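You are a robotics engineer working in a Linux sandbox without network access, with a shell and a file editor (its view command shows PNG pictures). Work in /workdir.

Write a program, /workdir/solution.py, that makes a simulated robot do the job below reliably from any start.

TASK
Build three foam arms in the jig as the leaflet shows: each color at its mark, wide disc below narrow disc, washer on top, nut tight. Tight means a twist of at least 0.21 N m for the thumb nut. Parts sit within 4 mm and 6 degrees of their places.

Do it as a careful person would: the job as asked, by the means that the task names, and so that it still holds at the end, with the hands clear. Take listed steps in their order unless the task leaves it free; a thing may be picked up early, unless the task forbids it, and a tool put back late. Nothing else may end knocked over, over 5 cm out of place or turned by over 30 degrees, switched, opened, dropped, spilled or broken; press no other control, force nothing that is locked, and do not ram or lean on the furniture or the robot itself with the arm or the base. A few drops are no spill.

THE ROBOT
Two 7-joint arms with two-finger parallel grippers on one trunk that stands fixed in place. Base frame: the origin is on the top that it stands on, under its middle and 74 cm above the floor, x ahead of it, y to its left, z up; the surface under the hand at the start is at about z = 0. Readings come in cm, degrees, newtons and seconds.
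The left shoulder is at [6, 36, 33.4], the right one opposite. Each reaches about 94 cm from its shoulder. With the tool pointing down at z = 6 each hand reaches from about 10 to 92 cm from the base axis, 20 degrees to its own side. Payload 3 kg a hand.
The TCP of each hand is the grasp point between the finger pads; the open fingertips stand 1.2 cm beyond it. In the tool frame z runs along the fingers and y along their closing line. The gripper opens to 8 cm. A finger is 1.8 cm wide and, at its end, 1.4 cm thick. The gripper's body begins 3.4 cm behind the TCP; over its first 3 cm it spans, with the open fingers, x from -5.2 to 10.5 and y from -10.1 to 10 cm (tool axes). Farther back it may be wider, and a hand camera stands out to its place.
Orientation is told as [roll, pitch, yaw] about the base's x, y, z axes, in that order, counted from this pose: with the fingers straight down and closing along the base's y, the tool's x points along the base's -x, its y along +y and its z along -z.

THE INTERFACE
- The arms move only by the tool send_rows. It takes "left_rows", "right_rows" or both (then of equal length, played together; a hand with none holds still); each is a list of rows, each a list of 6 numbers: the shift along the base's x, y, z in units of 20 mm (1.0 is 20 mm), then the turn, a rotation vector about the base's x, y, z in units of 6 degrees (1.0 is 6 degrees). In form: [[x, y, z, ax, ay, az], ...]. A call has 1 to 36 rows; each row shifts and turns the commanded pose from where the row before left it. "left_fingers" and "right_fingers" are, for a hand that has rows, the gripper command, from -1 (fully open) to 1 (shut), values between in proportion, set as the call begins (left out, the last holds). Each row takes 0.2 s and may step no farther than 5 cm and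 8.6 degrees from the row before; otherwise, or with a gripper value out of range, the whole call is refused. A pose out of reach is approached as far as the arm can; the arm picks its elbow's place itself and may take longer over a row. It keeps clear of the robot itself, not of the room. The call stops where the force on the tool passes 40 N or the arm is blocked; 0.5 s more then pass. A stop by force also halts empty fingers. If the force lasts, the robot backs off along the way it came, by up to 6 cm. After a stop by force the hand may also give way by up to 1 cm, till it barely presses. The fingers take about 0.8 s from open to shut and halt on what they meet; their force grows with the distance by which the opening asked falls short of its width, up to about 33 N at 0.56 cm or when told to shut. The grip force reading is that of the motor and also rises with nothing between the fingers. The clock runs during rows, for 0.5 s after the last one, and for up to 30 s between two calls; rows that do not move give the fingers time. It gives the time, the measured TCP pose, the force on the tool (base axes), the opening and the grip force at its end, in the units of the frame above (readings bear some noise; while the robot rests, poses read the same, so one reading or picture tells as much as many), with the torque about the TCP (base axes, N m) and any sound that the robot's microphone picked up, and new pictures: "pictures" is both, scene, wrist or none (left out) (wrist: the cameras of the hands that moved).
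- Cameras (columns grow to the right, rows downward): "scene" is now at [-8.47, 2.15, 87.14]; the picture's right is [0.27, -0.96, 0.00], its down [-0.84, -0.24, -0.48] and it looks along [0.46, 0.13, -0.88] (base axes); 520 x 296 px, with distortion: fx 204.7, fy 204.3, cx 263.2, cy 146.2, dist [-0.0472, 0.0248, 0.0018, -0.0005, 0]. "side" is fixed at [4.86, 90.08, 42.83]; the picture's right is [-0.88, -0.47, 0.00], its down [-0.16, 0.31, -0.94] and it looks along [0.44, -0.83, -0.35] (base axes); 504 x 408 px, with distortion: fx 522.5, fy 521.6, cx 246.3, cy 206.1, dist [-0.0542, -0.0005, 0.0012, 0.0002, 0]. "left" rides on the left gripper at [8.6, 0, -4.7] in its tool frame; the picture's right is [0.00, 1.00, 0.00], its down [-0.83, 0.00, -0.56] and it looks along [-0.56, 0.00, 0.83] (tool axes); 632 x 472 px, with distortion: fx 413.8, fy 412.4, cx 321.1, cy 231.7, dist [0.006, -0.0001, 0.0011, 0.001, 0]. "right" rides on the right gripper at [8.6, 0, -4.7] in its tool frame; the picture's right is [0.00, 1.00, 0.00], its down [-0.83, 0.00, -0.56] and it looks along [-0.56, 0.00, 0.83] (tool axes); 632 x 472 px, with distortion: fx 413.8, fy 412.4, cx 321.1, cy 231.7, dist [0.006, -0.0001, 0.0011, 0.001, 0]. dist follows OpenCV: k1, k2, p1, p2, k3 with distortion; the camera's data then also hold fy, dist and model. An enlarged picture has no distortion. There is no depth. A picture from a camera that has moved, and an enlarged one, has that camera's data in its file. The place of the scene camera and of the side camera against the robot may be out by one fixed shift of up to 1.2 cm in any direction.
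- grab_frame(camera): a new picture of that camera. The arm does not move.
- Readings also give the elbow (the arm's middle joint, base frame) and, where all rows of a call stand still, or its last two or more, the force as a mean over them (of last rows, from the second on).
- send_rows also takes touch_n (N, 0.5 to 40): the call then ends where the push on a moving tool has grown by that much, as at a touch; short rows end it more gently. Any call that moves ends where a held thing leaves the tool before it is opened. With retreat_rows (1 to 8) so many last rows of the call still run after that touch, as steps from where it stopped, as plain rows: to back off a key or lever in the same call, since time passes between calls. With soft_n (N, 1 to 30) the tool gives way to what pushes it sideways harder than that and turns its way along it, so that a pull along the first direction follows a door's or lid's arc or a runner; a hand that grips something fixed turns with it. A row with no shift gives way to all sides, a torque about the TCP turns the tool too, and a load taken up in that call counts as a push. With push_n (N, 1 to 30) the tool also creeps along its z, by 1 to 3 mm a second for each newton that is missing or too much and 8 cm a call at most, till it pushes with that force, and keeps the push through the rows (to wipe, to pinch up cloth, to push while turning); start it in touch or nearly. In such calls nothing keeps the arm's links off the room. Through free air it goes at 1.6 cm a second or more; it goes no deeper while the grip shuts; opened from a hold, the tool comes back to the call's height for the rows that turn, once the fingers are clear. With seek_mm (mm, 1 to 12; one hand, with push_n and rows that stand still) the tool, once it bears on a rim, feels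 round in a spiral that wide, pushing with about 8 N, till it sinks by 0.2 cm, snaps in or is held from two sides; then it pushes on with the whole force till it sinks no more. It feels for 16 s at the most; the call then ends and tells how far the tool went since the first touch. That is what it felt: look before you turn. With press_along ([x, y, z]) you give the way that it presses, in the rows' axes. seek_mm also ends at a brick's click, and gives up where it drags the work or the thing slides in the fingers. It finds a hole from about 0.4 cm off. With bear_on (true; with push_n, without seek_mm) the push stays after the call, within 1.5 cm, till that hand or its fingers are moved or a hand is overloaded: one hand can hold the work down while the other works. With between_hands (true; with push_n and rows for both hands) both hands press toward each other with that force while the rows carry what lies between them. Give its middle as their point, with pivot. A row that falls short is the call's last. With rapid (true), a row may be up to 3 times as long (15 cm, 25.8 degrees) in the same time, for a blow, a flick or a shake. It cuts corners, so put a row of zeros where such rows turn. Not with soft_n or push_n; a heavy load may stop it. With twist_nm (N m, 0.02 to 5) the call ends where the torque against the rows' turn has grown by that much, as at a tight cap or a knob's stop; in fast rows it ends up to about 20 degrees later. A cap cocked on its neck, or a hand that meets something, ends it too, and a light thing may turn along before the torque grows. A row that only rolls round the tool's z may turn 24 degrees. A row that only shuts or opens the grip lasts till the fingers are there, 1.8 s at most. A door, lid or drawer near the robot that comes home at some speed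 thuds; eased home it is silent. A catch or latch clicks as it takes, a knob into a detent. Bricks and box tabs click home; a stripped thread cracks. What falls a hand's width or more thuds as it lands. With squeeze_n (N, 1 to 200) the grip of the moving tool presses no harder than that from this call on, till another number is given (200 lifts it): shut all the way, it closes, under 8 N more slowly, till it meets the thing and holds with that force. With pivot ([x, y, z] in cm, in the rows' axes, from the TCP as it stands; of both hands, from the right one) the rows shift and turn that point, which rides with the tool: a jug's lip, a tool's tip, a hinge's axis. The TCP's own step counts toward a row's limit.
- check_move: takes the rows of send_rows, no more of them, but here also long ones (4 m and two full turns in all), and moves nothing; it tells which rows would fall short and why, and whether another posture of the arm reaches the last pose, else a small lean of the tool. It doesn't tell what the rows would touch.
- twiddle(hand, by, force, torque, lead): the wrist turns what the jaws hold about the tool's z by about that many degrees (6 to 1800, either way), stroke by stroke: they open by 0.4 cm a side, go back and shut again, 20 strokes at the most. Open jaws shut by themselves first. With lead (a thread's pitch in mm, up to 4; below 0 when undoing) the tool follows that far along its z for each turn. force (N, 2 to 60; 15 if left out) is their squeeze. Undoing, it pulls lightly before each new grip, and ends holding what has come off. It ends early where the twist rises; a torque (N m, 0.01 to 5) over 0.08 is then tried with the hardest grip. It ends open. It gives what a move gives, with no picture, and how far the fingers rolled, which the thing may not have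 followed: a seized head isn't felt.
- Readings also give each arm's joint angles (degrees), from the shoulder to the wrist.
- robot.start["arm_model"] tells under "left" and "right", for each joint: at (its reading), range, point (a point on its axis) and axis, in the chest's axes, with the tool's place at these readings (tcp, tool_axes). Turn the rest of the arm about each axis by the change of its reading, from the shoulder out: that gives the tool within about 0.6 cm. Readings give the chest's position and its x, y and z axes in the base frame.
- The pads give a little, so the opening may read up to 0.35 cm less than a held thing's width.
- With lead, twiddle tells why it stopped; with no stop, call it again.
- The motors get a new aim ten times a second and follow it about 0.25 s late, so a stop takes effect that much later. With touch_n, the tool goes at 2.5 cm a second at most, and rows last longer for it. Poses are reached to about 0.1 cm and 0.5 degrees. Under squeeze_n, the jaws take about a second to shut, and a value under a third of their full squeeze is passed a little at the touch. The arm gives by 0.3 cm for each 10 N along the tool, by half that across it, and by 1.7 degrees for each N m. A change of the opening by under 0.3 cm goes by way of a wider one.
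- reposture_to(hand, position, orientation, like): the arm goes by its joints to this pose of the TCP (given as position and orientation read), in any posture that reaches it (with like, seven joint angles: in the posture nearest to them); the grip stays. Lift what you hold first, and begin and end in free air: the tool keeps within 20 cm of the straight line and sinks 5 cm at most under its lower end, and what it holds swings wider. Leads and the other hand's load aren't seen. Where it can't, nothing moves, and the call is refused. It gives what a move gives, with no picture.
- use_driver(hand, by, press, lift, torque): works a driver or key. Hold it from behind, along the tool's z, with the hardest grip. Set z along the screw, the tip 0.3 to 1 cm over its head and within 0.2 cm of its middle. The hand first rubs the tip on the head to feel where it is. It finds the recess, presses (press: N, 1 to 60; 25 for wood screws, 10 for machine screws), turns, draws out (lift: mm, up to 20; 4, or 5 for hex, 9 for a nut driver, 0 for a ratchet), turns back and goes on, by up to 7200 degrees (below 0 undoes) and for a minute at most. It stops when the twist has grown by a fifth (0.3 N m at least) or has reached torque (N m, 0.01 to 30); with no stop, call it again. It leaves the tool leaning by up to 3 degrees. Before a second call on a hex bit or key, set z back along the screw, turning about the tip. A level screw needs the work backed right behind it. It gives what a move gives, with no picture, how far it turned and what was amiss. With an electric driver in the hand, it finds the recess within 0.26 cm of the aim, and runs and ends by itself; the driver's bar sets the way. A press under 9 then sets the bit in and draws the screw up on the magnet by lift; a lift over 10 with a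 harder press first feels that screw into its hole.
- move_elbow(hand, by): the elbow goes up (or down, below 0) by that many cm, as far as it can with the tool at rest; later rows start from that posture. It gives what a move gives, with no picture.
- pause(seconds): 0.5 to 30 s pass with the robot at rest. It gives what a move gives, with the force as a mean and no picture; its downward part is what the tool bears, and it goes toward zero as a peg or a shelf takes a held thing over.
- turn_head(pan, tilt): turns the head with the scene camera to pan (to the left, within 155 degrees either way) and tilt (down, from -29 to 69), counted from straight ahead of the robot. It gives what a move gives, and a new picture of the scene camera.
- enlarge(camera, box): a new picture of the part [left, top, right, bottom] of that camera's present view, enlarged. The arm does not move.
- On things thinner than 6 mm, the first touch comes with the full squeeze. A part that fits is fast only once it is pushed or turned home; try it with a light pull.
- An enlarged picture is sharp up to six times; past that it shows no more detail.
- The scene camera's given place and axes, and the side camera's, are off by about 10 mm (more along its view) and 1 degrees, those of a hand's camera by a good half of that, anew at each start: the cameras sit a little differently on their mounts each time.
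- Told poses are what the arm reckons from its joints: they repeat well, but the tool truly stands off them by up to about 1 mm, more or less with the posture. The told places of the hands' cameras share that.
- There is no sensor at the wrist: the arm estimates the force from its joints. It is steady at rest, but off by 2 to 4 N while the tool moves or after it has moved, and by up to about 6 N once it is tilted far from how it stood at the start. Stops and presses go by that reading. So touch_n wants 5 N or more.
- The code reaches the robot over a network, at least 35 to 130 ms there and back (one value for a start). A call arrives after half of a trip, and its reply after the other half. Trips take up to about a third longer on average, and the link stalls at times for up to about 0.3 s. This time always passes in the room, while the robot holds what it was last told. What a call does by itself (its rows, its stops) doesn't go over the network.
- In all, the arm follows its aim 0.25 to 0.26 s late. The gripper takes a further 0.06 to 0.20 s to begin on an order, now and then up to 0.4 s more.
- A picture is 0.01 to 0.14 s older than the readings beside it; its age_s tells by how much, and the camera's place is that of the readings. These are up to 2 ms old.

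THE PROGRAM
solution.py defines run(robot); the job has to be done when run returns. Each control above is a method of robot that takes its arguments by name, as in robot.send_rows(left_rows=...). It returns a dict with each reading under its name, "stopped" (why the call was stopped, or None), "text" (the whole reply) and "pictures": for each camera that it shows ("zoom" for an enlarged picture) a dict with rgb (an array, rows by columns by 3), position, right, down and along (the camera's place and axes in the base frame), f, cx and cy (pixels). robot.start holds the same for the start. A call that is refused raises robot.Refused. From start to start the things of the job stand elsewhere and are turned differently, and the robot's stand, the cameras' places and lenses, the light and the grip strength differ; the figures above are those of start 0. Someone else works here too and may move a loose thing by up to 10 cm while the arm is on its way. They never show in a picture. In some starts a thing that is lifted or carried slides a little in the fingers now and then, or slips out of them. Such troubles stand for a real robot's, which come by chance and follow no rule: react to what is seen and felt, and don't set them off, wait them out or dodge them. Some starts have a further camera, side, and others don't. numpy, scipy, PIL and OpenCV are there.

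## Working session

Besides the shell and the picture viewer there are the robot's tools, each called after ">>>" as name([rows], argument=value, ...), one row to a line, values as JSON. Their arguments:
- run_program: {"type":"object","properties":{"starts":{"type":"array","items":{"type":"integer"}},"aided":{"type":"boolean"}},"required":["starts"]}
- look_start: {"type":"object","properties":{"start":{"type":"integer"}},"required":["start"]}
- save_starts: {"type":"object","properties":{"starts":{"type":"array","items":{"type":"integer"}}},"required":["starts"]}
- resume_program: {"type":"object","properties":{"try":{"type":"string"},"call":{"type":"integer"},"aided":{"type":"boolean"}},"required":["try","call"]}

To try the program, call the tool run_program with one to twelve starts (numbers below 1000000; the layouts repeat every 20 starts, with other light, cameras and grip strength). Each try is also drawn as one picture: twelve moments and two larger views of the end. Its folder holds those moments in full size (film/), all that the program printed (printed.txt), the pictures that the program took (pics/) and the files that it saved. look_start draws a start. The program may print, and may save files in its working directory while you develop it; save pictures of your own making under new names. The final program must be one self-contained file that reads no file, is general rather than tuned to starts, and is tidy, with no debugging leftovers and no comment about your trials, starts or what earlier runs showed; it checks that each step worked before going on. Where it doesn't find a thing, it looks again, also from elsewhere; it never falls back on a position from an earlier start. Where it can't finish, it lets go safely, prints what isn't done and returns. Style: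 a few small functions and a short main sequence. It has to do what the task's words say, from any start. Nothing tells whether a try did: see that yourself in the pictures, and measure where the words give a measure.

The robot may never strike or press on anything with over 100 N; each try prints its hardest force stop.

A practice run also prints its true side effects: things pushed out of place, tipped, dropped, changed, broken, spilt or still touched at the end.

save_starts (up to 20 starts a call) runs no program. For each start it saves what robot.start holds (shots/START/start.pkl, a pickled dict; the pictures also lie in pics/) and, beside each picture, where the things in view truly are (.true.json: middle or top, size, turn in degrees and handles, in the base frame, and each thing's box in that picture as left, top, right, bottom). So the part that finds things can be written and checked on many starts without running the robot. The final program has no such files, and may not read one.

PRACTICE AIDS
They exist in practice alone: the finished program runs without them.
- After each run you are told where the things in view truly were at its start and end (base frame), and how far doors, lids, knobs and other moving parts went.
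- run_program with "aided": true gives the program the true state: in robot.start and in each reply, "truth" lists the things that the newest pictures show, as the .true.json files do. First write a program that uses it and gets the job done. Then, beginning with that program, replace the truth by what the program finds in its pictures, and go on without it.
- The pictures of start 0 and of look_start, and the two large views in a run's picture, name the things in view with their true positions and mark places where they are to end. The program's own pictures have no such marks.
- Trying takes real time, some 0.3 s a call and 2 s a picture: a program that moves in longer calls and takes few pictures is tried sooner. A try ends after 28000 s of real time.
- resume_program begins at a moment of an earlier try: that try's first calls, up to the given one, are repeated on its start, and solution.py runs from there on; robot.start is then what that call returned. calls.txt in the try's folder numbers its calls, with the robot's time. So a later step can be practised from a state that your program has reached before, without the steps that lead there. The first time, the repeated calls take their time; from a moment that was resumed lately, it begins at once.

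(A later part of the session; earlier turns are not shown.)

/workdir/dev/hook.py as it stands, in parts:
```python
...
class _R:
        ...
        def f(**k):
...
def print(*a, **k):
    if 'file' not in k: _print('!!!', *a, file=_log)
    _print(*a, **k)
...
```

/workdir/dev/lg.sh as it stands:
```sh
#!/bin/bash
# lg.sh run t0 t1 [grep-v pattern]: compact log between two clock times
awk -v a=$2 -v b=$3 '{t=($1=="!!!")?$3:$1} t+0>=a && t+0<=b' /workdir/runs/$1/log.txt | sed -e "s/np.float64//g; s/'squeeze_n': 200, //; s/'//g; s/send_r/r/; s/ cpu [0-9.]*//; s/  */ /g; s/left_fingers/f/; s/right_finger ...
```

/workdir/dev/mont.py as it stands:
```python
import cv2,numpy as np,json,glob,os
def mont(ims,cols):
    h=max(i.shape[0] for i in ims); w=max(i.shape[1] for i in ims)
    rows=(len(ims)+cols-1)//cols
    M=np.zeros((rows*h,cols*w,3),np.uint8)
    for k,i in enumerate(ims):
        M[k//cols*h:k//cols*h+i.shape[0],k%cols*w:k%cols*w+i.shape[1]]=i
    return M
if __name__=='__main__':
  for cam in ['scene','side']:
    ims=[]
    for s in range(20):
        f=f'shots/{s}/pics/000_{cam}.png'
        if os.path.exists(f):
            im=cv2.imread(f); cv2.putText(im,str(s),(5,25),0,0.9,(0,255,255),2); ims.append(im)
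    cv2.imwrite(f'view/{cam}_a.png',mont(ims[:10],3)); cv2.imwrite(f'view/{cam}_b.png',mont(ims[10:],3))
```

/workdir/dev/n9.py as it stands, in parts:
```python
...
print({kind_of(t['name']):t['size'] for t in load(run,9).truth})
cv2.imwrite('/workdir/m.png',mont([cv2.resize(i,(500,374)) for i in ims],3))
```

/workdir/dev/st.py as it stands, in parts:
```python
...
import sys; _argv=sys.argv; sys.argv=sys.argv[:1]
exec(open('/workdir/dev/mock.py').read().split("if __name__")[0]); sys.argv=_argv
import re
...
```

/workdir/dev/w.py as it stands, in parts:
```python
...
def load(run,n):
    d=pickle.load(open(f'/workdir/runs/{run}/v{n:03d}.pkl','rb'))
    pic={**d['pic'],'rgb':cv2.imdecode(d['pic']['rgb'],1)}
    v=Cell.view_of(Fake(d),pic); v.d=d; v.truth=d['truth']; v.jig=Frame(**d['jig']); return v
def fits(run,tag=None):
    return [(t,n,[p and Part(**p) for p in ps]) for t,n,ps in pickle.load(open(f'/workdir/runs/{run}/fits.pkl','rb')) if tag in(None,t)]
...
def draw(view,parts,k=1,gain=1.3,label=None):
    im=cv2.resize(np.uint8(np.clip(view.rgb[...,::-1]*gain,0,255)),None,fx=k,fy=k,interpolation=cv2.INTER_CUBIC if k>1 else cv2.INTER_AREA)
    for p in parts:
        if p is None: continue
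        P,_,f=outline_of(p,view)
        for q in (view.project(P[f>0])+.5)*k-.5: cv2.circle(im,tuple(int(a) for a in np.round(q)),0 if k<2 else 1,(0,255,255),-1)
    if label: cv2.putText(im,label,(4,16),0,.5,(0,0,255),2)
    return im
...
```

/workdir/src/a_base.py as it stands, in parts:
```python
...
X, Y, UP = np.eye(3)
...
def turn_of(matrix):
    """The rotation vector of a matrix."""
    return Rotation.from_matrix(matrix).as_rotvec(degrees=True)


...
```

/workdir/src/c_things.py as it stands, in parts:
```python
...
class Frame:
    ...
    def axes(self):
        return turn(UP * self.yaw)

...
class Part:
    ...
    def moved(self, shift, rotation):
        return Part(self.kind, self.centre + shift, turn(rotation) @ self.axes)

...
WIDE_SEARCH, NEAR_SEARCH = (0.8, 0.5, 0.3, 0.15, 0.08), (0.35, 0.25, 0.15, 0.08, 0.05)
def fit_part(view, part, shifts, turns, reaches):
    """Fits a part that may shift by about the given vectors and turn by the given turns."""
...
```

```bash
cd /workdir && Q=1 W=120 bash dev/lg.sh 017_start17 187 212 "identify|held|watch|roll" | sed 's/ F \[.*//' | head -16; cat > dev/n12.py <<'EOF'
import sys,re,json; sys.path.insert(0,'/workdir/dev')
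from w import *
ims=[]
for s in (0,2,8,17,3,12,16,7):
    run=f'017_start{s}'; W=fits(run,'watch')
    for t,n,ps in (W[1:2] if s!=16 else W[1:2]+W[4:5])+(W[2:3] if s in(8,17,12) else []):
        v=load(run,n); im=draw(v,ps,label=f'{s} {n} {ps[0].share:.2f}')[::-1,::-1][:,170:462]; im=im.copy(); cv2.putText(im,f'{s} {n} {ps[0].share:.2f}',(4,16),0,.5,(0,0,255),2); ims.append(im)
cv2.imwrite('/workdir/m.png',mont(ims,6))
EOF
python3 dev/n12.py; grep -h calibrate_outlook runs/017*/log.txt | cut -c26-100
```

```text
 187.6 #155 repost r 0 [35.83, 5.76, 28.96] q [ 42 -11 8 152 153 43 18]
 189.5 #158 r r 4 [35.94, 5.6, 13.36] q [ 39 17 7 151 156 68 3]
 191.1 #161 r r 1 [36.01, 5.54, 13.31] q [ 38 18 5 150 144 69 6]
 194.7 #163 r r 3 [35.68, 5.74, 13.19] q [-32 62 65 150 163 59 -53]
 195.9 #165 r r 2 [35.43, 5.96, 13.04] q [-32 61 65 149 160 56 -51]
!!! At 196 s: the hand fell short of its aim (stopped in row 2 (right hand): the arm was blocked (forearm on something o
 196.9 #166 r r 1 [35.29, 6.21, 14.01] q [-33 60 67 150 161 55 -51]
 196.9 ===== pink spindle call 166
 200.1 #167 repost r 0 [38.37, 3.54, 29.16] q [ 8 -16 42 148 135 30 38]
 201.9 #168 repost r 0 [35.95, 5.61, 29.0] q [ 42 -11 8 153 153 46 18]
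 204.1 #171 r r 4 [35.92, 5.55, 13.34] q [ 39 17 8 151 157 68 3]
 205.8 #174 r r 2 [35.8, 5.5, 11.96] q [ 40 15 8 148 157 53 6]
 206.7 #175 r r 1 [35.9, 5.54, 11.98] q [ 40 15 8 148 157 53 5]
 209.3 #176 r r 10 {push_n: 14} [35.93, 5.59, 11.41] q [ 40 16 8 148 157 54 4]
 212.0 #177 r r 10 {push_n: 14} [35.94, 5.63, 11.41] q [ 40 17 8 148 157 54 4]
v9 [-0.13  0.02 -0.17  0.08 -0.18  0.13] cpu 0.1
v9 [ 0.13  0.05 -0.03  0.1  -0.16  0.31] cpu 0.1
v9 [-0.1  -0.05 -0.21  0.01 -0.09  0.08] cpu 0.1
v9 [-0.12  0.13  0.26 -0.07 -0.05  0.  ] cpu 0.1
v9 [-0.11 -0.03 -0.18  0.07  0.05  0.1 ] cpu 0.1
v9 [ 0.06  0.04 -0.1   0.02 -0.23  0.32] cpu 0.1
v9 [ 0.01  0.04 -0.1   0.12 -0.11  0.2 ] cpu 0.1
v9 [ 0.07  0.05 -0.2   0.06 -0.04  0.32] cpu 0.1
v9 [-0.18 -0.03 -0.2   0.04  0.05  0.04] cpu 0.1
v9 [-0.12 -0.07 -0.2   0.09  0.03  0.06] cpu 0.1
```

View /workdir/m.png

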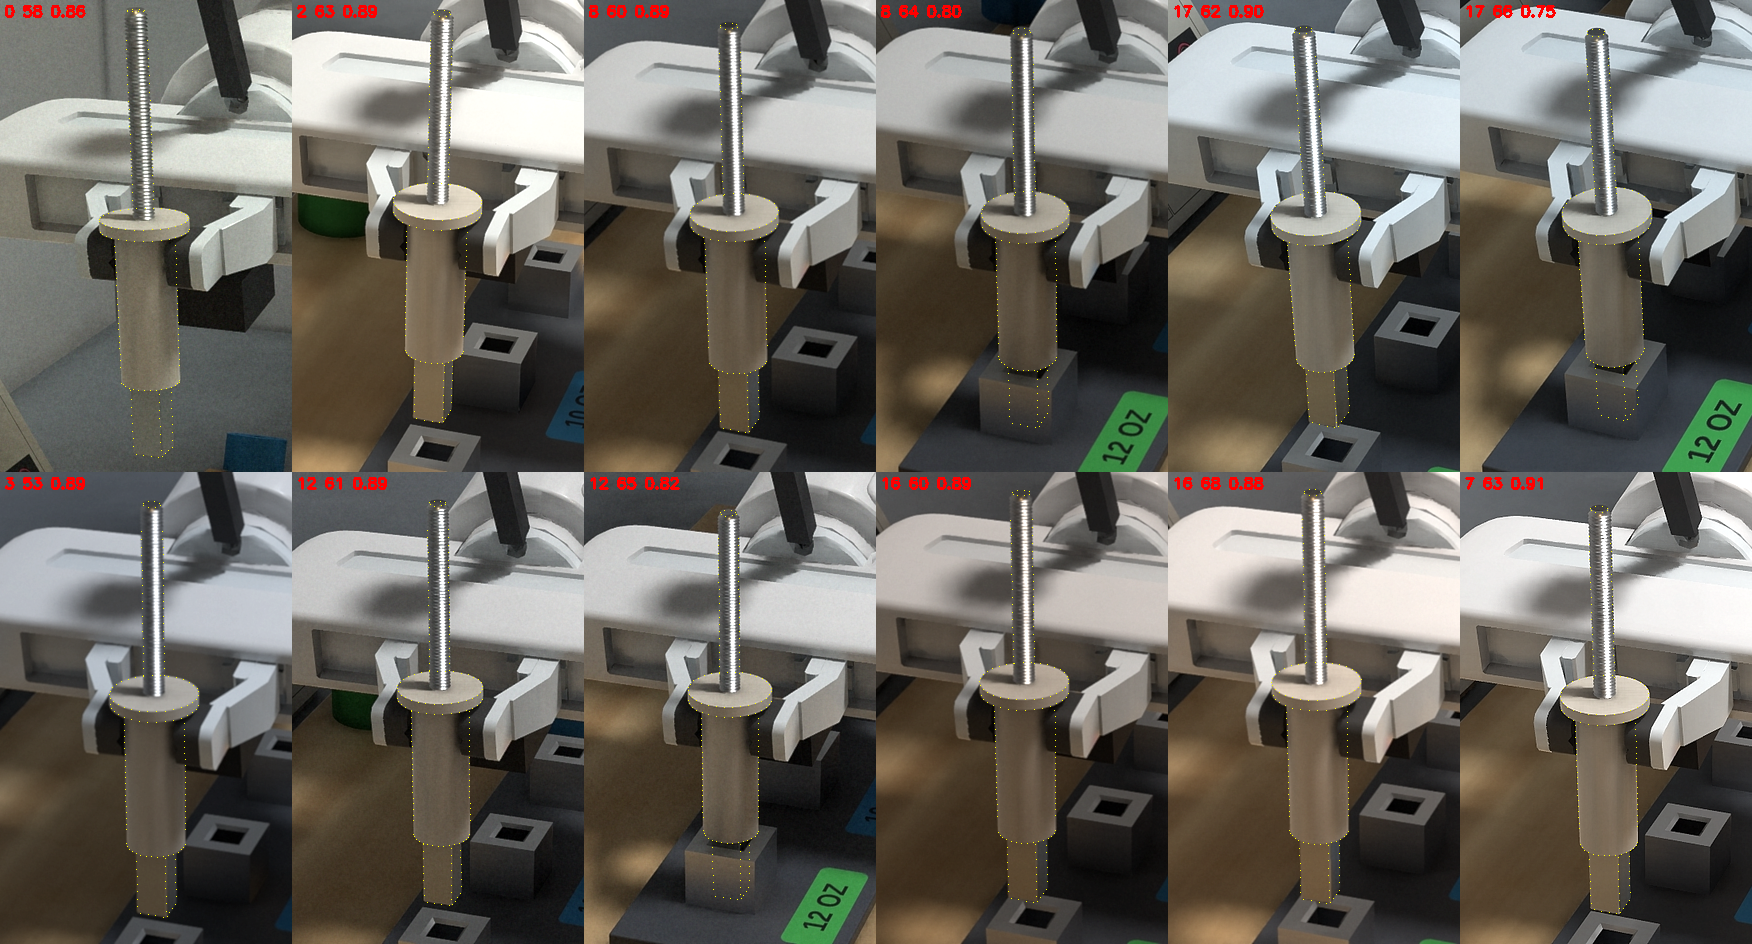

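```bash
cd /workdir && for s in 0 2 8 17 3 12 16 7; do echo -n "-- $s"; awk '/=====/{p=($4=="spindle"); if(p) printf " | %s:", substr($3,1,1)} p&&/push_n/{ match($0,/\} \[[^]]*\]/); split(substr($0,RSTART+3,RLENGTH-4),a,", "); printf " %s%.2f", ($0~/seek/?"S":""), a[3]}' runs/017_start$s/log.txt | sed 's/\( | .:\)\{3,\}//' | cut -c1-260; echo; done; W=160 bash dev/lg.sh 017_start16 88 149 "identify|roll|#" | sed 's/spindle //g' | head -24
cat > dev/n13.py <<'EOF'
import sys,re,json; sys.path.insert(0,'/workdir/dev')
from w import *
def rollfit(v,p,ax):
    sh=[.05*X,.05*Y,.05*UP]
    p=fit_part(v,p,np.array(sh)*3,p.axes.T[:2]*1,NEAR_SEARCH)
    out=[]
    for r in range(-42,45,12):
        q=fit_part(v,p.moved(0,p.axis*r),[],[p.axis*6],NEAR_SEARCH[2:])
        out.append((q.share,(turn_of(q.axes@p.axes.T)@p.axis+45)%90-45))
    out.sort(reverse=True); alt=[o for o in out if abs(o[1]-out[0][1])>4]
    return '%5.1f(%.2f; %3.0f %.2f)'%(out[0][1],out[0][0],alt[0][1],alt[0][0])
for s in (0,2,8,17,3,12,16,7):
    run=f'017_start{s}'; row=[]
    for t,n,ps in fits(run):
        if t in('roll','watch') and 12.6<ps[0].centre[2]<15:
            v=load(run,n); row.append(t[0]+rollfit(v,ps[0],v.d['pose'][1]))
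    print(s,*row[:8])
EOF
OMP_NUM_THREADS=1 python3 dev/n13.py
```

```text
-- 0 | g: 10.80 9.50 | b: 11.63 9.61 9.47

-- 2 | g: 10.28 9.40

-- 8 | g: 10.37 9.35 | b: 10.46 9.43 | p: 10.83 9.45

-- 17 | g: 9.49 | b: 11.79 11.79 S9.38 | p: | p: 11.41 11.41 S9.06

-- 3 | g: 9.41 9.41

-- 12 | g: 9.40 | b: 9.90 9.51 | p: 9.55

-- 16 | g: 11.68 S11.51 11.50 | g: 11.53 S11.34 11.34 | g: 11.34 S8.82 8.80 | g: 11.15 S8.71 8.70 | g: 11.05 S8.67 8.65 | g: 11.10 11.11 S8.76

-- 7 | g: 10.15 9.41 | b: 10.28 9.48

 92.3 held v57 [35.94 14.1 29.79] tilt 0.4 sh 0.95 ERR [-0.06 -0. 0.09] tt 1 intool [ 0.86 -0.04 0.38] [ 0.98 0. -0.19]
 92.3 watch_v58 [35.94 14. 30.03] tilt 2.3 sh 0.84 ERR [-0.06 -0.1 0.33] tt 1 intool [ 1.08 -0.04 0.24] [ 0.99 0.01 -0.14] [-1. -0.01]
 93.9 held v59 [36.05 14.07 13.76] tilt 2.1 sh 0.94 ERR [-0.05 -0.03 0.06] tt 2 intool [ 0.86 -0.04 0.35] [ 0.98 0.01 -0.18]
 93.9 watch_v60 [35.9 13.9 14.04] tilt 0.5 sh 0.89 ERR [-0.2 -0.2 0.44] tt 2 intool [ 1.12 -0.19 0.15] [ 0.99 0.01 -0.15] [-1. -0.01]
 120.1 held v63 [36.13 13.5 12.7 ] tilt 1.2 sh 0.63 ERR [-0.07 -0.1 0.3 ] tt 4 intool [ 1.24 -0.11 0.14] [ 0.99 0.01 -0.16]
 120.1 watch_v64 [36.07 13.4 12.83] tilt 3.4 sh 0.87 ERR [-0.13 -0.2 0.43] tt 4 intool [ 1.36 -0.17 0.02] [ 0.98 0.01 -0.2 ] [-1. -0.01]
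!!! At 120 s: the did not go home.
 121.8 ===== green call 101
 122.8 held v65 [35.96 14.13 30.46] tilt 1.1 sh 0.56 ERR [-0.14 -0.17 0.56] tt 1 intool [ 1.42 -0.1 0.05] [ 0.98 0.01 -0.21]
 122.8 watch_v66 [36.07 14.18 30.28] tilt 0.2 sh 0.82 ERR [-0.03 -0.12 0.28] tt 1 intool [1.26 0. 0.13] [ 0.98 0.01 -0.19] [-1. -0.01]
 125.0 held v67 [36.03 14.06 13.7 ] tilt 1.2 sh 0.82 ERR [ 0.03 -0.14 0.2 ] tt 1 intool [ 1.14 -0.02 0.18] [ 0.98 -0. -0.18]
 125.0 watch_v68 [35.89 13.93 13.94] tilt 0.2 sh 0.88 ERR [-0.11 -0.27 0.44] tt 1 intool [ 1.35 -0.16 0. ] [ 0.98 0.01 -0.2 ] [-1. -0.01]
 148.5 held v69 [36.35 13.64 12.73] tilt 0.9 sh 0.62 ERR [-0.05 -0.16 0.33] tt 4 intool [ 1.42 -0.11 -0.01] [ 0.98 0. -0.21]
 148.5 watch_v70 [36.28 13.57 12.84] tilt 3.2 sh 0.87 ERR [-0.12 -0.23 0.44] tt 4 intool [ 1.51 -0.18 -0.1 ] [ 0.97 0.01 -0.25] [-1. -0.01]
!!! At 148 s: the did not go home.
0 w  2.6(0.87;  -4 0.84) r  1.5(0.92;  -4 0.90) r  3.8(0.88;  -6 0.86) w  2.9(0.91;  -4 0.89)
2 w  1.3(0.90;  -4 0.86) r -3.3(0.89;  18 0.82) r  1.1(0.89;  -5 0.85)
8 w  2.0(0.90;  -5 0.88) r  1.3(0.89;  -5 0.88) r  3.9(0.82;  -5 0.81) w -2.7(0.89;   5 0.87) w  2.8(0.88;  -5 0.85) r -4.7(0.84;   3 0.84) r  2.5(0.83;  -7 0.80)
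17 w  3.0(0.91;  -4 0.87) r  2.0(0.91;  -4 0.90) r  3.8(0.87;  -3 0.85) w  0.6(0.64;  -7 0.61) w -2.3(0.87;   5 0.87) r -3.1(0.91;   5 0.87) r  5.1(0.88;  -5 0.86) w  3.8(0.43;  -6 0.39)
3 w  3.4(0.89;  -4 0.88) r  1.9(0.87;  -3 0.85) r  4.2(0.83;  -4 0.82)
12 w  2.8(0.90;  -4 0.86) r  0.6(0.90;  -4 0.88) r -3.2(0.87;   2 0.86) w  0.1(0.93;  40 0.87) w  1.0(0.94;  -6 0.93) r -6.5(0.95;  20 0.91) r  2.1(0.90;  -6 0.90)
16 w  2.9(0.89;  -4 0.85) r  1.9(0.90;  -3 0.88) r  3.6(0.83;  -7 0.81) w  5.1(0.90;  -2 0.88) w  5.4(0.90;  -1 0.88) w  5.7(0.89;  -1 0.86) w  6.2(0.91;  -1 0.87) w  3.3(0.91;  -2 0.86)
7 w  0.7(0.91;  -4 0.89) r -3.2(0.90;  30 0.84) r  1.5(0.88;  -6 0.85) w  1.1(0.91;  -4 0.88)
```

```bash
cd /workdir && wc -l src/*.py && cat src/a_base.py src/b_vision.py
```

```text
   72 src/a_base.py
  158 src/b_vision.py
  368 src/c_things.py
  156 src/d_arm.py
  260 src/e_cell.py
  586 src/f_task.py
 1600 total
"""Builds three foam arms in the jig: spindles, wide discs, narrow discs, washers, nuts.

Lengths are in cm and angles in degrees. A pose is a position and a matrix of axes.
"""
import contextlib
import copy
import itertools
from dataclasses import dataclass

import cv2
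import numpy as np
from scipy.ndimage import gaussian_filter1d, maximum_filter
from scipy.sparse.csgraph import dijkstra
from scipy.spatial.transform import Rotation

X, Y, UP = np.eye(3)
TOOL_DOWN = np.diag([-1.0, 1.0, -1.0])

# The kit. Heights count from the table; a spindle's stations count from its middle.
BOARD_TOP, PLATE_TOP, SOCKET_TOP, TIP_TOP = 1.2, 2.0, 4.4, 18.0
FLOORS = (  # the jig's plate, the board and the table: top, half depth, half width
    (PLATE_TOP, 4.5, 13.5), (BOARD_TOP, 17, 35), (0, 500, 500))
SOCKET_PITCH, LABEL_X, LEAFLET_LEAN = 9.0, -3.92, 31.0
FOOT, SLEEVE = (0.57, -8.0, -5.2), (1.09, -5.2, 0.5)  # radius, from, to
COLLAR, THREAD = (1.59, 0.5, 0.9), (0.37, 0.9, 7.7)
THREAD_LEAD, NUT_WHEEL = 0.125, 1.0
ROUND = {  # kind: radius, height
    'wide green disc': (2.9, 2.5), 'narrow green disc': (2.4, 2.5),
    'wide blue disc': (2.6, 2.5), 'narrow blue disc': (2.1, 2.5),
    'wide pink disc': (2.3, 2.5), 'narrow pink disc': (1.8, 2.5),
    'washer': (1.6, 0.8), 'nut': (1.41, 1.4),
}
STEPS = {  # the leaflet's steps in order, with the height of each seated part's middle
    'spindle': 10.0, 'wide {} disc': 12.15, 'narrow {} disc': 14.65, 'washer': 16.3, 'nut': 17.4,
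}
COLOURS = ('green', 'blue', 'pink')
CHROMA = {'green': (-0.72, -0.59), 'blue': (-0.72, 0.34), 'pink': (0.66, 0.24), 'grey': (0.0, 0.0)}


class Setback(Exception):
    """A step did not work and may be tried again."""


# ---------------------------------------------------------------- geometry

def unit(v):
    return v / np.maximum(np.linalg.norm(v, axis=-1, keepdims=True), 1e-9)


def turn(vector):
    """The matrix of a rotation vector."""
    return Rotation.from_rotvec(vector, degrees=True).as_matrix()


def turn_of(matrix):
    """The rotation vector of a matrix."""
    return Rotation.from_matrix(matrix).as_rotvec(degrees=True)


def angle(a, b):
    return np.degrees(np.arccos(np.clip(unit(a) @ unit(b), -1, 1)))


def swing(a, b):
    """The least rotation that takes direction a to direction b."""
    return turn(unit(np.cross(a, b)) * angle(a, b))


def pointing_down(yaw, pitch=0.0):
    """Tool axes; a positive pitch raises the camera's side of the hand."""
    return turn(UP * yaw) @ turn(Y * pitch) @ TOOL_DOWN


# ---------------------------------------------------------------- pictures and edge fits

class View:
    """A picture with its camera. `mount` corrects the told camera pose, in camera axes."""

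    def __init__(self, picture, mount, cast):
        self.rgb = np.float32(picture['rgb'])
        self.told = (np.array(picture['position'], float),
                     np.array([picture['right'], picture['down'], picture['along']], float).T)
        self.focal = np.array([picture['f'], picture.get('fy', picture['f'])])
        self.middle = np.array([picture['cx'], picture['cy']])
        self.dist = picture.get('dist', np.zeros(5))
        self.cast = cast
        self.hidden = np.zeros(self.rgb.shape[:2], np.uint8)
        self.set_mount(mount)

    def set_mount(self, mount):
        (place, axes), self.mount = self.told, mount
        self.eye, self.axes = place + axes @ mount[:3], axes @ turn(mount[3:6])

    def project(self, points):
        local = (points - self.eye) @ self.axes
        flat = np.clip(local[..., :2] / np.maximum(local[..., 2:], 0.1), -3, 3)
        x, y = flat[..., 0], flat[..., 1]
        k1, k2, p1, p2 = self.dist[:4]
        r2 = np.minimum(x * x + y * y, 1.5)
        gain = 1 + r2 * (k1 + r2 * k2) + 2 * (p1 * y + p2 * x)
        return np.stack([x * gain + p2 * r2, y * gain + p1 * r2], -1) * self.focal + self.middle

    def on_level(self, point, z):
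        """The point on the same line of sight at another height."""
        return self.eye + (point - self.eye) * (z - self.eye[2]) / (point[2] - self.eye[2])

    def hide(self, points):
        cv2.fillConvexPoly(self.hidden, cv2.convexHull(np.int32(self.project(points))), 1)

    def scale(self, point):
        """Pixels per cm at a point."""
        return self.focal[0] / max((point - self.eye) @ self.axes[:, 2], 1.0)

    def area(self, point, radius):
        """The part of the picture, in its own proportions, that holds a ball round a point."""
        size = np.array(self.hidden.shape[::-1])
        half = np.clip(radius * self.scale(point) / size[1], 1 / 10, 1 / 2) * size
        middle = np.clip(self.project(point), half, size - half)
        return [int(round(edge)) for edge in (*(middle - half), *(middle + half))]

    def shows(self, pixels):
        """Which pixels lie in the picture and not behind the fingers."""
        column, row = np.moveaxis(np.int32(np.round(pixels)), -1, 0)
        height, width = self.hidden.shape
        inside = (column > 1) & (column < width - 2) & (row > 1) & (row < height - 2)
        return inside & (self.hidden[row * inside, column * inside] == 0)

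    def sample(self, pixels, image=None):
        grid = np.float32(pixels).reshape(-1, pixels.shape[-2], 2)
        image = self.rgb if image is None else image
        values = cv2.remap(image, grid, None, cv2.INTER_LINEAR, borderMode=cv2.BORDER_REPLICATE)
        return values.reshape(pixels.shape[:-1] + image.shape[2:])

    def chroma(self, rgb):
        """Log red and log blue against green, less the camera's colour cast."""
        log = np.log(rgb + 6)
        return log[..., [0, 2]] - log[..., 1:2] - self.cast


CONTRAST = np.float32([[0.33, 0.34, 0.33], [0.9, -0.9, 0], [0, -0.9, 0.9]]).T


def edge_profiles(view, pixels, normals, reach):
    """Edge strength at steps of half a pixel across an outline."""
    steps = np.arange(-np.ceil(reach) - 3, np.ceil(reach) + 3.1, 0.5)
    tangents = normals[:, ::-1] * [1, -1]
    across = pixels[:, None] + steps[:, None] * normals[:, None]
    rgb = np.mean([view.sample(across + side * tangents[:, None]) for side in (-1.5, 0, 1.5)], 0)
    slope = gaussian_filter1d(rgb @ CONTRAST, 2.0, axis=1, order=1, mode='nearest')
    return steps, 2 * np.linalg.norm(slope, axis=2) / (rgb.mean((1, 2))[:, None] + 15)


def find_edges(view, points, tangents, reach):
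    """For outline points: the pixel of the edge next to each, its normal and its strength."""
    pixels = view.project(points)
    normals = unit(view.project(points + 0.01 * tangents) - pixels)[:, ::-1] * [1, -1]
    reach = max(reach * view.scale(points.mean(0)), 1.5)
    steps, strength = edge_profiles(view, pixels, normals, reach)
    before, here, after = strength[:, :-2], strength[:, 1:-1], strength[:, 2:]
    steps = steps[1:-1]
    peaks = (here >= before) & (here > after) & (np.abs(steps) <= reach)
    merit = peaks * np.sqrt(here) * np.exp(-0.7 * (steps / reach) ** 2)
    best = np.arange(len(points)), merit.argmax(1)
    bend = np.minimum(before[best] - 2 * here[best] + after[best], -1e-9)
    offset = steps[best[1]] + np.clip(0.25 * (before[best] - after[best]) / bend, -0.25, 0.25)
    found = pixels + offset[:, None] * normals
    return found, normals, here[best] * peaks[best] * view.shows(found)


def fit(views, outline, guess, spread, reaches):
    """Moves a model until its outline lies on the pictures' edges.

    outline(values, view) gives points, tangents and how well each can be seen. `spread`
    is how far each value may be from the guess, `reaches` how far each pass seeks edges.
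    Returns the values and, for each view, the share of the outline that lies on an edge.
    """
    guess, spread = np.array(guess, float), np.array(spread, float)
    values, nudges = guess.copy(), np.diag(spread * 1e-3)
    for reach in reaches:
        slopes, misses, weights, slacks, shares = [], [], [], [], []
        for view in views:
            points, tangents, plain = outline(values, view)
            pixels = view.project(points)
            use = (plain > 0) & view.shows(pixels)
            if use.sum() < 8:
                shares.append(0.0)
                continue
            found, normals, strength = find_edges(view, points[use], tangents[use], reach)
            scale = view.scale(points[use].mean(0))
            moved = [view.project(outline(values + nudge, view)[0][use]) for nudge in nudges]
            slopes.append(((moved - pixels[use]) * normals).sum(2).T * 1e3)
            misses.append(((found - pixels[use]) * normals).sum(1))
            weights.append(np.clip(strength / 0.04, 0, 1) ** 2 * plain[use])
            slacks.append(np.full(use.sum(), max(0.3 * reach * scale, 0.6)))
            shares.append(weights[-1] @ (abs(misses[-1]) < 0.7 + 0.025 * scale) / plain[use].sum())
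        if not slopes:
            break
        slope, miss, weight, slack = map(np.concatenate, (slopes, misses, weights, slacks))
        step = np.zeros(len(values))
        for _ in range(6):
            trust = weight / (1 + ((miss - slope @ step) / slack) ** 2) ** 2 / (2 * slack) ** 2
            step = np.linalg.solve(slope.T * trust @ slope + np.eye(len(values)),
                                   slope.T * trust @ miss + (guess - values) / spread)
        values = values + step * spread
    return values, shares


def segment(start, end, count):
    """Points and tangents along a straight edge, short of its ends."""
    start, end = np.array(start, float), np.array(end, float)
    points = start + np.linspace(0.1, 0.9, count)[:, None] * (end - start)
    return points, np.tile(unit(end - start), (count, 1))


def rectangle(x, y, z, half_x, half_y, count):
    corners = [(x + a * half_x, y + b * half_y, z) for a, b in ((1, 1), (-1, 1), (-1, -1), (1, -1))]
    return [segment(corners[i - 1], corners[i], count) for i in range(4)]


def joined(pieces):
    return tuple(map(np.concatenate, zip(*pieces)))


def ground_plan(view, middle, half_x, half_y, step, yaw=0.0):
    """Grid points on a level plane, and the picture's colour at each."""
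    along_x, along_y = np.meshgrid(np.arange(-half_x, half_x + 1e-6, step),
                                   np.arange(-half_y, half_y + 1e-6, step), indexing='ij')
    points = middle + np.dstack([along_x, along_y, 0 * along_x]) @ turn(UP * yaw).T
    return points, view.sample(view.project(points))
```

```bash
cd /workdir && cat src/c_things.py
```

```text
# ---------------------------------------------------------------- the jig and the leaflet

@dataclass
class Frame:
    """A place on the table with a heading."""
    origin: np.ndarray
    yaw: float

    @property
    def axes(self):
        return turn(UP * self.yaw)

    def point(self, x, y, z):
        return self.origin + self.axes @ [x, y, z]


SOCKETS = (SOCKET_PITCH, 0.0, -SOCKET_PITCH)
JIG_EDGES = joined(rectangle(-1, 0, PLATE_TOP, 4.5, 13.5, 20) + [
    edge for y in SOCKETS for edge in
    rectangle(0, y, SOCKET_TOP, 1.45, 1.45, 10) + rectangle(LABEL_X, y, PLATE_TOP, 1.02, 2.98, 10)])
LEAFLET_AXES = turn(Y * LEAFLET_LEAN)
LEAFLET_EDGES = joined([segment((0, -21, 0.5), (0, 21, 0.5), 30)] + [
    segment((0, y, 0.5), (0, y, 0.5) + 22 * LEAFLET_AXES[:, 2], 40) for y in (-21, 21)])


def placed(edges, origin, yaw):
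    points, tangents = (part @ turn(UP * yaw).T for part in edges)
    return points + origin, tangents, np.ones(len(points))


def spot_jig(view):
    """The rough place of the middle socket, by the grey plate with three labels, or None."""
    step = 0.25
    x, y = np.meshgrid(np.arange(-8, 8.1, step), np.arange(-15, 15.1, step), indexing='ij')
    label = (abs(x - LABEL_X) < 1) & (abs((y + 4.5) % SOCKET_PITCH - 4.5) < 3)
    pattern = np.float32(label | (abs(x + 1) > 4.5) | (abs(y) > 13.5))
    ahead = view.on_level(view.eye + view.axes[:, 2], PLATE_TOP)
    best, jig = 0.65, None
    for yaw in range(-40, 41, 4):
        points, rgb = ground_plan(view, ahead, 28, 36, step, yaw)
        chroma = view.chroma(cv2.blur(rgb, (3, 3)))
        vivid = np.where(np.linalg.norm(chroma, axis=2) > 0.55, 0.45, chroma @ [1, -1])
        match = cv2.matchTemplate(np.float32(vivid), pattern, cv2.TM_CCOEFF_NORMED)
        row, column = np.unravel_index(match.argmax(), match.shape)
        if match.max() > best:
            middle = points[row + x.shape[0] // 2, column + x.shape[1] // 2]
            best, jig = match.max(), Frame(middle * [1, 1, 0], yaw)
    return jig


def fit_jig(views, jig, mount, spreads, reaches):
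    """Fits the camera's mount and the jig's pose, each within its spread; also gives the worst share."""
    def outline(values, view):
        view.set_mount(values[:6])
        return placed(JIG_EDGES, values[6:9], values[9])

    values, shares = fit(views, outline, np.r_[mount, jig.origin, jig.yaw],
                         np.r_[[spreads[0]] * 6, spreads[1] * np.array([1, 1, 0.03, 3])], reaches)
    for view in views:
        view.set_mount(values[:6])
    return Frame(values[6:9], values[9]), values[:6], min(shares)


def patch_chroma(view, jig, x, y, half_x, half_y):
    rgb = ground_plan(view, jig.point(x, y, PLATE_TOP), half_x, half_y, 0.2, jig.yaw)[1]
    return np.median(view.chroma(rgb), (0, 1))


def colour_cast(view, jig):
    """The camera's colour cast, from the bluish grey of the jig's plate."""
    return view.cast + patch_chroma(view, jig, 0, 0, 3, 13) - [-0.035, 0.05]


def read_marks(view, jig):
    """For each colour, how far along the jig the socket at its label lies."""
    def colour_at(y):
        seen = patch_chroma(view, jig, LABEL_X, y, 0.8, 2.6)
        return max(COLOURS, key=lambda colour: unit(np.array(CHROMA[colour])) @ seen)

    return {colour_at(y): y for y in SOCKETS}


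def fit_leaflet(views, jig):
    """The middle of the leaflet's lower edge, sought behind the board."""
    def outline(values, _):
        return placed(LEAFLET_EDGES, [*values[:2], 0], values[2])

    fits = [fit(views, outline, [*jig.point(17.8, y, 0)[:2], jig.yaw], [1, 2, 2], (1.2, 0.8, 0.4, 0.2))
            for y in np.arange(-9, 10, 1.5)]
    (x, y, yaw), _ = max(fits, key=lambda found: sum(found[1]))
    return Frame(np.array([x, y, 0]), yaw)


# ---------------------------------------------------------------- the parts and their outlines

@dataclass(eq=False)
class Part:
    """A part's z runs along its hole; a spindle's runs from its foot to its tip."""
    kind: str
    centre: np.ndarray
    axes: np.ndarray
    share: float = 0.0

    @property
    def axis(self):
        return self.axes[:, 2]

    @property
    def tilt(self):
        return min(angle(self.axis, UP), angle(self.axis, -UP))

    def moved(self, shift, rotation):
        return Part(self.kind, self.centre + shift, turn(rotation) @ self.axes)

    def out_of(self, place, axes):
        """The part in base axes, if it was given in those of a pose."""
        return Part(self.kind, place + axes @ self.centre, axes @ self.axes, self.share)

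    def into(self, place, axes):
        return self.out_of(-place @ axes, axes.T)

    def sections(self):
        """The part as cylinders: radius, from, to."""
        if self.kind == 'spindle':
            return [FOOT, SLEEVE, COLLAR, THREAD]
        radius, height = ROUND[self.kind]
        return [(radius, -height / 2, height / 2)]

    def surface(self, every=4):
        return self.centre + np.concatenate([
            radius * CIRCLE[::every] + UP * z for radius, low, high in self.sections()
            for z in np.linspace(low, high, int(high - low) + 2)]) @ self.axes.T

    def bottom(self):
        return self.surface()[:, 2].min()


CIRCLE = np.array([[np.cos(a), np.sin(a), 0] for a in np.arange(64) * np.pi / 32])


def rim(eye, radius, z, outward, every=1, weight=1.0):
    """The circle at one end of a cylinder about z; `outward` is the way that its face looks."""
    ring = CIRCLE[::every]
    facing = ((eye[2] - z) * outward > 0) | (ring @ eye > radius)
    return radius * ring + UP * z, ring[:, [1, 0, 2]] * [-1, 1, 0], facing * weight


def flanks(eye, radius, low, high, count, weight=1.0):
    """The two straight sides of a cylinder about z."""
    distance = max(np.hypot(*eye[:2]), 1e-6)
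    limb = np.arccos(min(radius / distance, 1)) * np.array([-1, 1]) + np.arctan2(eye[1], eye[0])
    plain = np.full(count, weight * (distance > 1.5 * radius))
    return [(*segment((x, y, low), (x, y, high), count), plain)
            for x, y in zip(radius * np.cos(limb), radius * np.sin(limb))]


def behind(points, eye, radius, z):
    """Which points a disc at height z hides from the eye."""
    share = (z - points[:, 2]) / (eye[2] - points[:, 2] + 1e-9)
    crossing = points[:, :2] + share[:, None] * (eye[:2] - points[:, :2])
    return (share > 1e-3) & (share < 1) & (np.linalg.norm(crossing, axis=1) < radius + 0.05)


def round_outline(kind, eye):
    """Both rims, the sides and the hole; seen from above, the lower edges fade into shadow."""
    radius, height = ROUND[kind]
    way = np.copysign(1, eye[2])
    depth, bore, sunk = (NUT_WHEEL, 0.47, 0) if kind == 'nut' else (height, 0.44, 0.1)
    near, far = way * height / 2, way * (height / 2 - depth)
    open_to_eye = abs(eye[2] - near) > 0.55 * np.hypot(*eye[:2])
    faint = (0.6 if 'disc' in kind else 0.3) if open_to_eye else 1
    return joined([rim(eye, radius, near, way), rim(eye, radius, far, -way, 1, faint),
                   rim(eye, bore, near - way * sunk, way, 2, 0.7 * open_to_eye)]
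                  + flanks(eye, radius, far, near, 14, faint * (0.7 if open_to_eye else 2)))


def foot_edges(eye):
    """The long edges and the end of a spindle's square foot."""
    half, low, high = FOOT
    pieces = []
    for a, b in ((X, Y), (Y, -X), (-X, -Y), (-Y, X)):
        corner, seen = half * (a + b), (eye @ a > half, eye @ b > half)
        pieces.append((*segment(corner + UP * low, corner + UP * high, 8), np.full(8, 0.7 * any(seen))))
        pieces.append((*segment(corner + UP * low, half * (a - b) + UP * low, 4), np.full(4, 0.7 * seen[0])))
    return pieces


def spindle_outline(eye):
    points, tangents, plain = joined(
        flanks(eye, *SLEEVE, 20) + flanks(eye, *THREAD, 20) + foot_edges(eye)
        + [rim(eye, SLEEVE[0], SLEEVE[1], -1, 2), rim(eye, COLLAR[0], COLLAR[1], -1, 2),
           rim(eye, COLLAR[0], COLLAR[2], 1, 2), rim(eye, 0.3, 8.0, 1, 8)])
    for radius, z in ((COLLAR[0], COLLAR[1]), (COLLAR[0], COLLAR[2]), SLEEVE[:2]):
        plain[behind(points, eye, radius, z)] = 0
    return points, tangents, plain


def outline_of(part, view):
    eye = (view.eye - part.centre) @ part.axes
    points, tangents, plain = (spindle_outline(eye) if part.kind == 'spindle'
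                               else round_outline(part.kind, eye))
    return points @ part.axes.T + part.centre, tangents @ part.axes.T, plain


WIDE_SEARCH, NEAR_SEARCH = (0.8, 0.5, 0.3, 0.15, 0.08), (0.35, 0.25, 0.15, 0.08, 0.05)


def fit_part(view, part, shifts, turns, reaches):
    """Fits a part that may shift by about the given vectors and turn by the given turns."""
    shifts, turns = np.reshape(shifts, (-1, 3)), np.reshape(turns, (-1, 3))

    def posed(values):
        return part.moved(values[:len(shifts)] @ shifts, values[len(shifts):] @ turns)

    count = len(shifts) + len(turns)
    values, shares = fit([view], lambda values, _: outline_of(posed(values), view),
                         np.zeros(count), np.ones(count), reaches)
    fitted = posed(values)
    fitted.share = shares[0]
    return fitted


def best_of(parts):
    return max(parts, key=lambda part: part.share)


def polished(view, part, shift, tilt):
    """A doubtful fit, or the best of those begun at random around it."""
    random = np.random.default_rng(0)
    for _ in range(16):
        if not 0.35 < part.share < 0.88 or not has_colour(view, part):
            break
        shifts, turns = shift * np.eye(3), tilt * part.axes.T[:2]
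        trial = part.moved(random.normal(size=3) @ shifts, random.normal(size=2) @ turns)
        part = best_of([part, fit_part(view, trial, shifts, turns, WIDE_SEARCH[1:])])
    return part


# ---------------------------------------------------------------- finding loose parts

PLAN_STEP, PLAN_LEVEL = 0.2, 2.4
LEVEL_SHIFTS = 0.6 * np.array([X, Y])


def hue_of(kind):
    return kind.split()[1] if 'disc' in kind else 'grey'


def likeness(view, rgb, kind):
    """How much colours look like a kind of part, up to a constant."""
    off = np.linalg.norm(view.chroma(rgb) - CHROMA[hue_of(kind)], axis=-1)
    if 'disc' in kind:
        return np.float32(np.exp(-0.5 * (off / 0.25) ** 2))
    light = np.log(rgb.mean(-1) + 6) * (-1 if kind == 'nut' else 1)
    return np.float32(0.6 * np.exp(-0.5 * (off / 0.14) ** 2) + 0.8 * light)


def shifted(plan, offset):
    shift = np.float32([[1, 0, -offset[1] / PLAN_STEP], [0, 1, -offset[0] / PLAN_STEP]])
    return cv2.warpAffine(plan, shift, plan.shape[::-1], borderMode=cv2.BORDER_REPLICATE)


def peaks(response, least, most):
    top = np.flatnonzero((response == maximum_filter(response, 15)) & (response > least))
    return top[np.argsort(-response.flat[top])][:most]


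def blobs(like, usable, radius):
    """Where in a ground plan a patch of some size stands out all round."""
    inner = cv2.GaussianBlur(cv2.morphologyEx(like, cv2.MORPH_CLOSE, np.ones((7, 7))), (0, 0), 2.5)
    outer = np.sort([shifted(like, way * (radius + 0.9)) for way in CIRCLE[::4]], 0)[8:15].mean(0)
    return peaks(cv2.GaussianBlur(inner - outer, (0, 0), 2) * usable, 0.16, 14)


def bars(like, usable):
    """Where in a ground plan a bar like a spindle's sleeve stands out, and along which way."""
    ways, responses = CIRCLE[:32:2], []
    for way in ways:
        along = np.mean([shifted(like, way * t) for t in np.linspace(-2.4, 2.4, 7)], 0)
        beside = [shifted(along, np.cross(UP, way) * t) for t in (-1.9, 1.9, -0.6, 0.6)]
        responses.append(np.minimum(*beside[2:]) - np.maximum(*beside[:2]))
    response = cv2.GaussianBlur(np.max(responses, 0), (0, 0), 2) * usable
    return [(at, ways[np.argmax(responses, 0).flat[at]]) for at in peaks(response, 0.25, 8)]


def resting(view, kind, point, axes, level):
    """A part on the line of sight through a point, with its lowest point at a level."""
    height = level - Part(kind, np.zeros(3), axes).bottom()
    return Part(kind, view.on_level(point, height), axes)


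def has_colour(view, part):
    """Whether the part's face has the colour of its kind, and is dark or light as it should be."""
    radius, low, high = SLEEVE if part.kind == 'spindle' else part.sections()[0]
    middle = part.centre + part.axis * (low + high) / 2
    inner, outer = (view.sample(view.project(middle + CIRCLE * size))
                    for size in (0.6 * radius, radius + 1.2))
    off = np.linalg.norm(np.median(view.chroma(inner), 0) - CHROMA[hue_of(part.kind)])
    if part.kind in ('washer', 'nut'):
        return off < 0.2 and (np.median(inner) < np.median(outer)) == (part.kind == 'nut')
    return off < (0.25 if part.kind == 'spindle' else 0.35)


def levels_near(jig, point):
    """The heights of the floors that a part seen at a point may lie on."""
    x, y, _ = abs((point - jig.point(-1, 0, 0)) @ jig.axes)
    return {next(top for top, half_x, half_y in FLOORS if x < half_x + slack and y < half_y + slack)
            for slack in (-1, 2)}


def fit_round(view, kind, point, levels):
    """The pose that best explains a blob: flat if that fits, else leaning or on its side."""
    flat = best_of([fit_part(view, resting(view, kind, point, np.eye(3), level),
                             LEVEL_SHIFTS, [], WIDE_SEARCH) for level in levels])
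    if flat.share > 0.9:
        return flat
    leans = ([np.eye(3)] + [turn(way * lean) for way in CIRCLE[::8] for lean in (25, 50)]
             + [turn(way * 90) for way in CIRCLE[:32:8]])
    fits = [fit_part(view, resting(view, kind, point, axes, 0.5), np.diag([0.6, 0.6, 0.5]),
                     15 * axes.T[:2], WIDE_SEARCH) for axes in leans]
    tilted = best_of([polished(view, part, 0.35, 12) for part in sorted(fits, key=lambda part: -part.share)[:2]])
    return tilted if tilted.share > max(flat.share + 0.06, 0.75) else flat


def lying_axes(way):
    """A spindle's axes as it lies in the rack, on a flat of its foot."""
    return np.array([np.cross(UP, way), UP, way]).T


def fit_spindle(view, point, way):
    """The pose of a lying spindle whose sleeve is seen at a point, running roughly one way."""
    sleeve, fits = view.on_level(point, 3.2), []
    for yaw in (0, 12, -12, 24, -24):
        along = turn(UP * yaw) @ way
        fits += [fit_part(view, Part('spindle', sleeve + ahead * to_tip, lying_axes(to_tip)),
                          0.6 * np.eye(3), [6 * UP, 3 * np.cross(UP, along)], (1.0,) + WIDE_SEARCH)
                 for to_tip in (along, -along) for ahead in (1.5, 2.5, 3.5, 4.5)]
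        if best_of(fits).share > 0.75:
            break
    return polished(view, best_of(fits), 0.3, 2)


def sightings(view, is_free):
    """Guesses at what lies in a picture: a kind, a point and, for a spindle, its direction."""
    points, rgb = ground_plan(view, view.on_level(view.eye + view.axes[:, 2], PLAN_LEVEL), 28, 36, PLAN_STEP)
    usable = view.shows(view.project(points)) & is_free(points)
    points = points.reshape(-1, 3)

    def like(kind):
        return cv2.GaussianBlur(likeness(view, rgb, kind), (0, 0), 0.8)

    for kind in [f'wide {colour} disc' for colour in COLOURS]:
        yield from ((kind, points[at], None) for at in blobs(like(kind), usable, ROUND[kind][0]))
    yield from (('spindle', points[at], way) for at, way in bars(like('spindle'), usable))
    for kind in ('washer', 'nut'):
        yield from ((kind, points[at], None) for at in blobs(like(kind), usable, ROUND[kind][0]))


def identify(view, jig, kind, point, way):
    """The part at a sighting in an enlarged picture, or None."""
    if kind == 'spindle':
        part = fit_spindle(view, point, way)
    else:
        part = best_of([fit_round(view, name, point, levels_near(jig, point))
                        for name in {kind, kind.replace('wide', 'narrow')}])
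    return part if part.share > 0.68 and has_colour(view, part) else None
```

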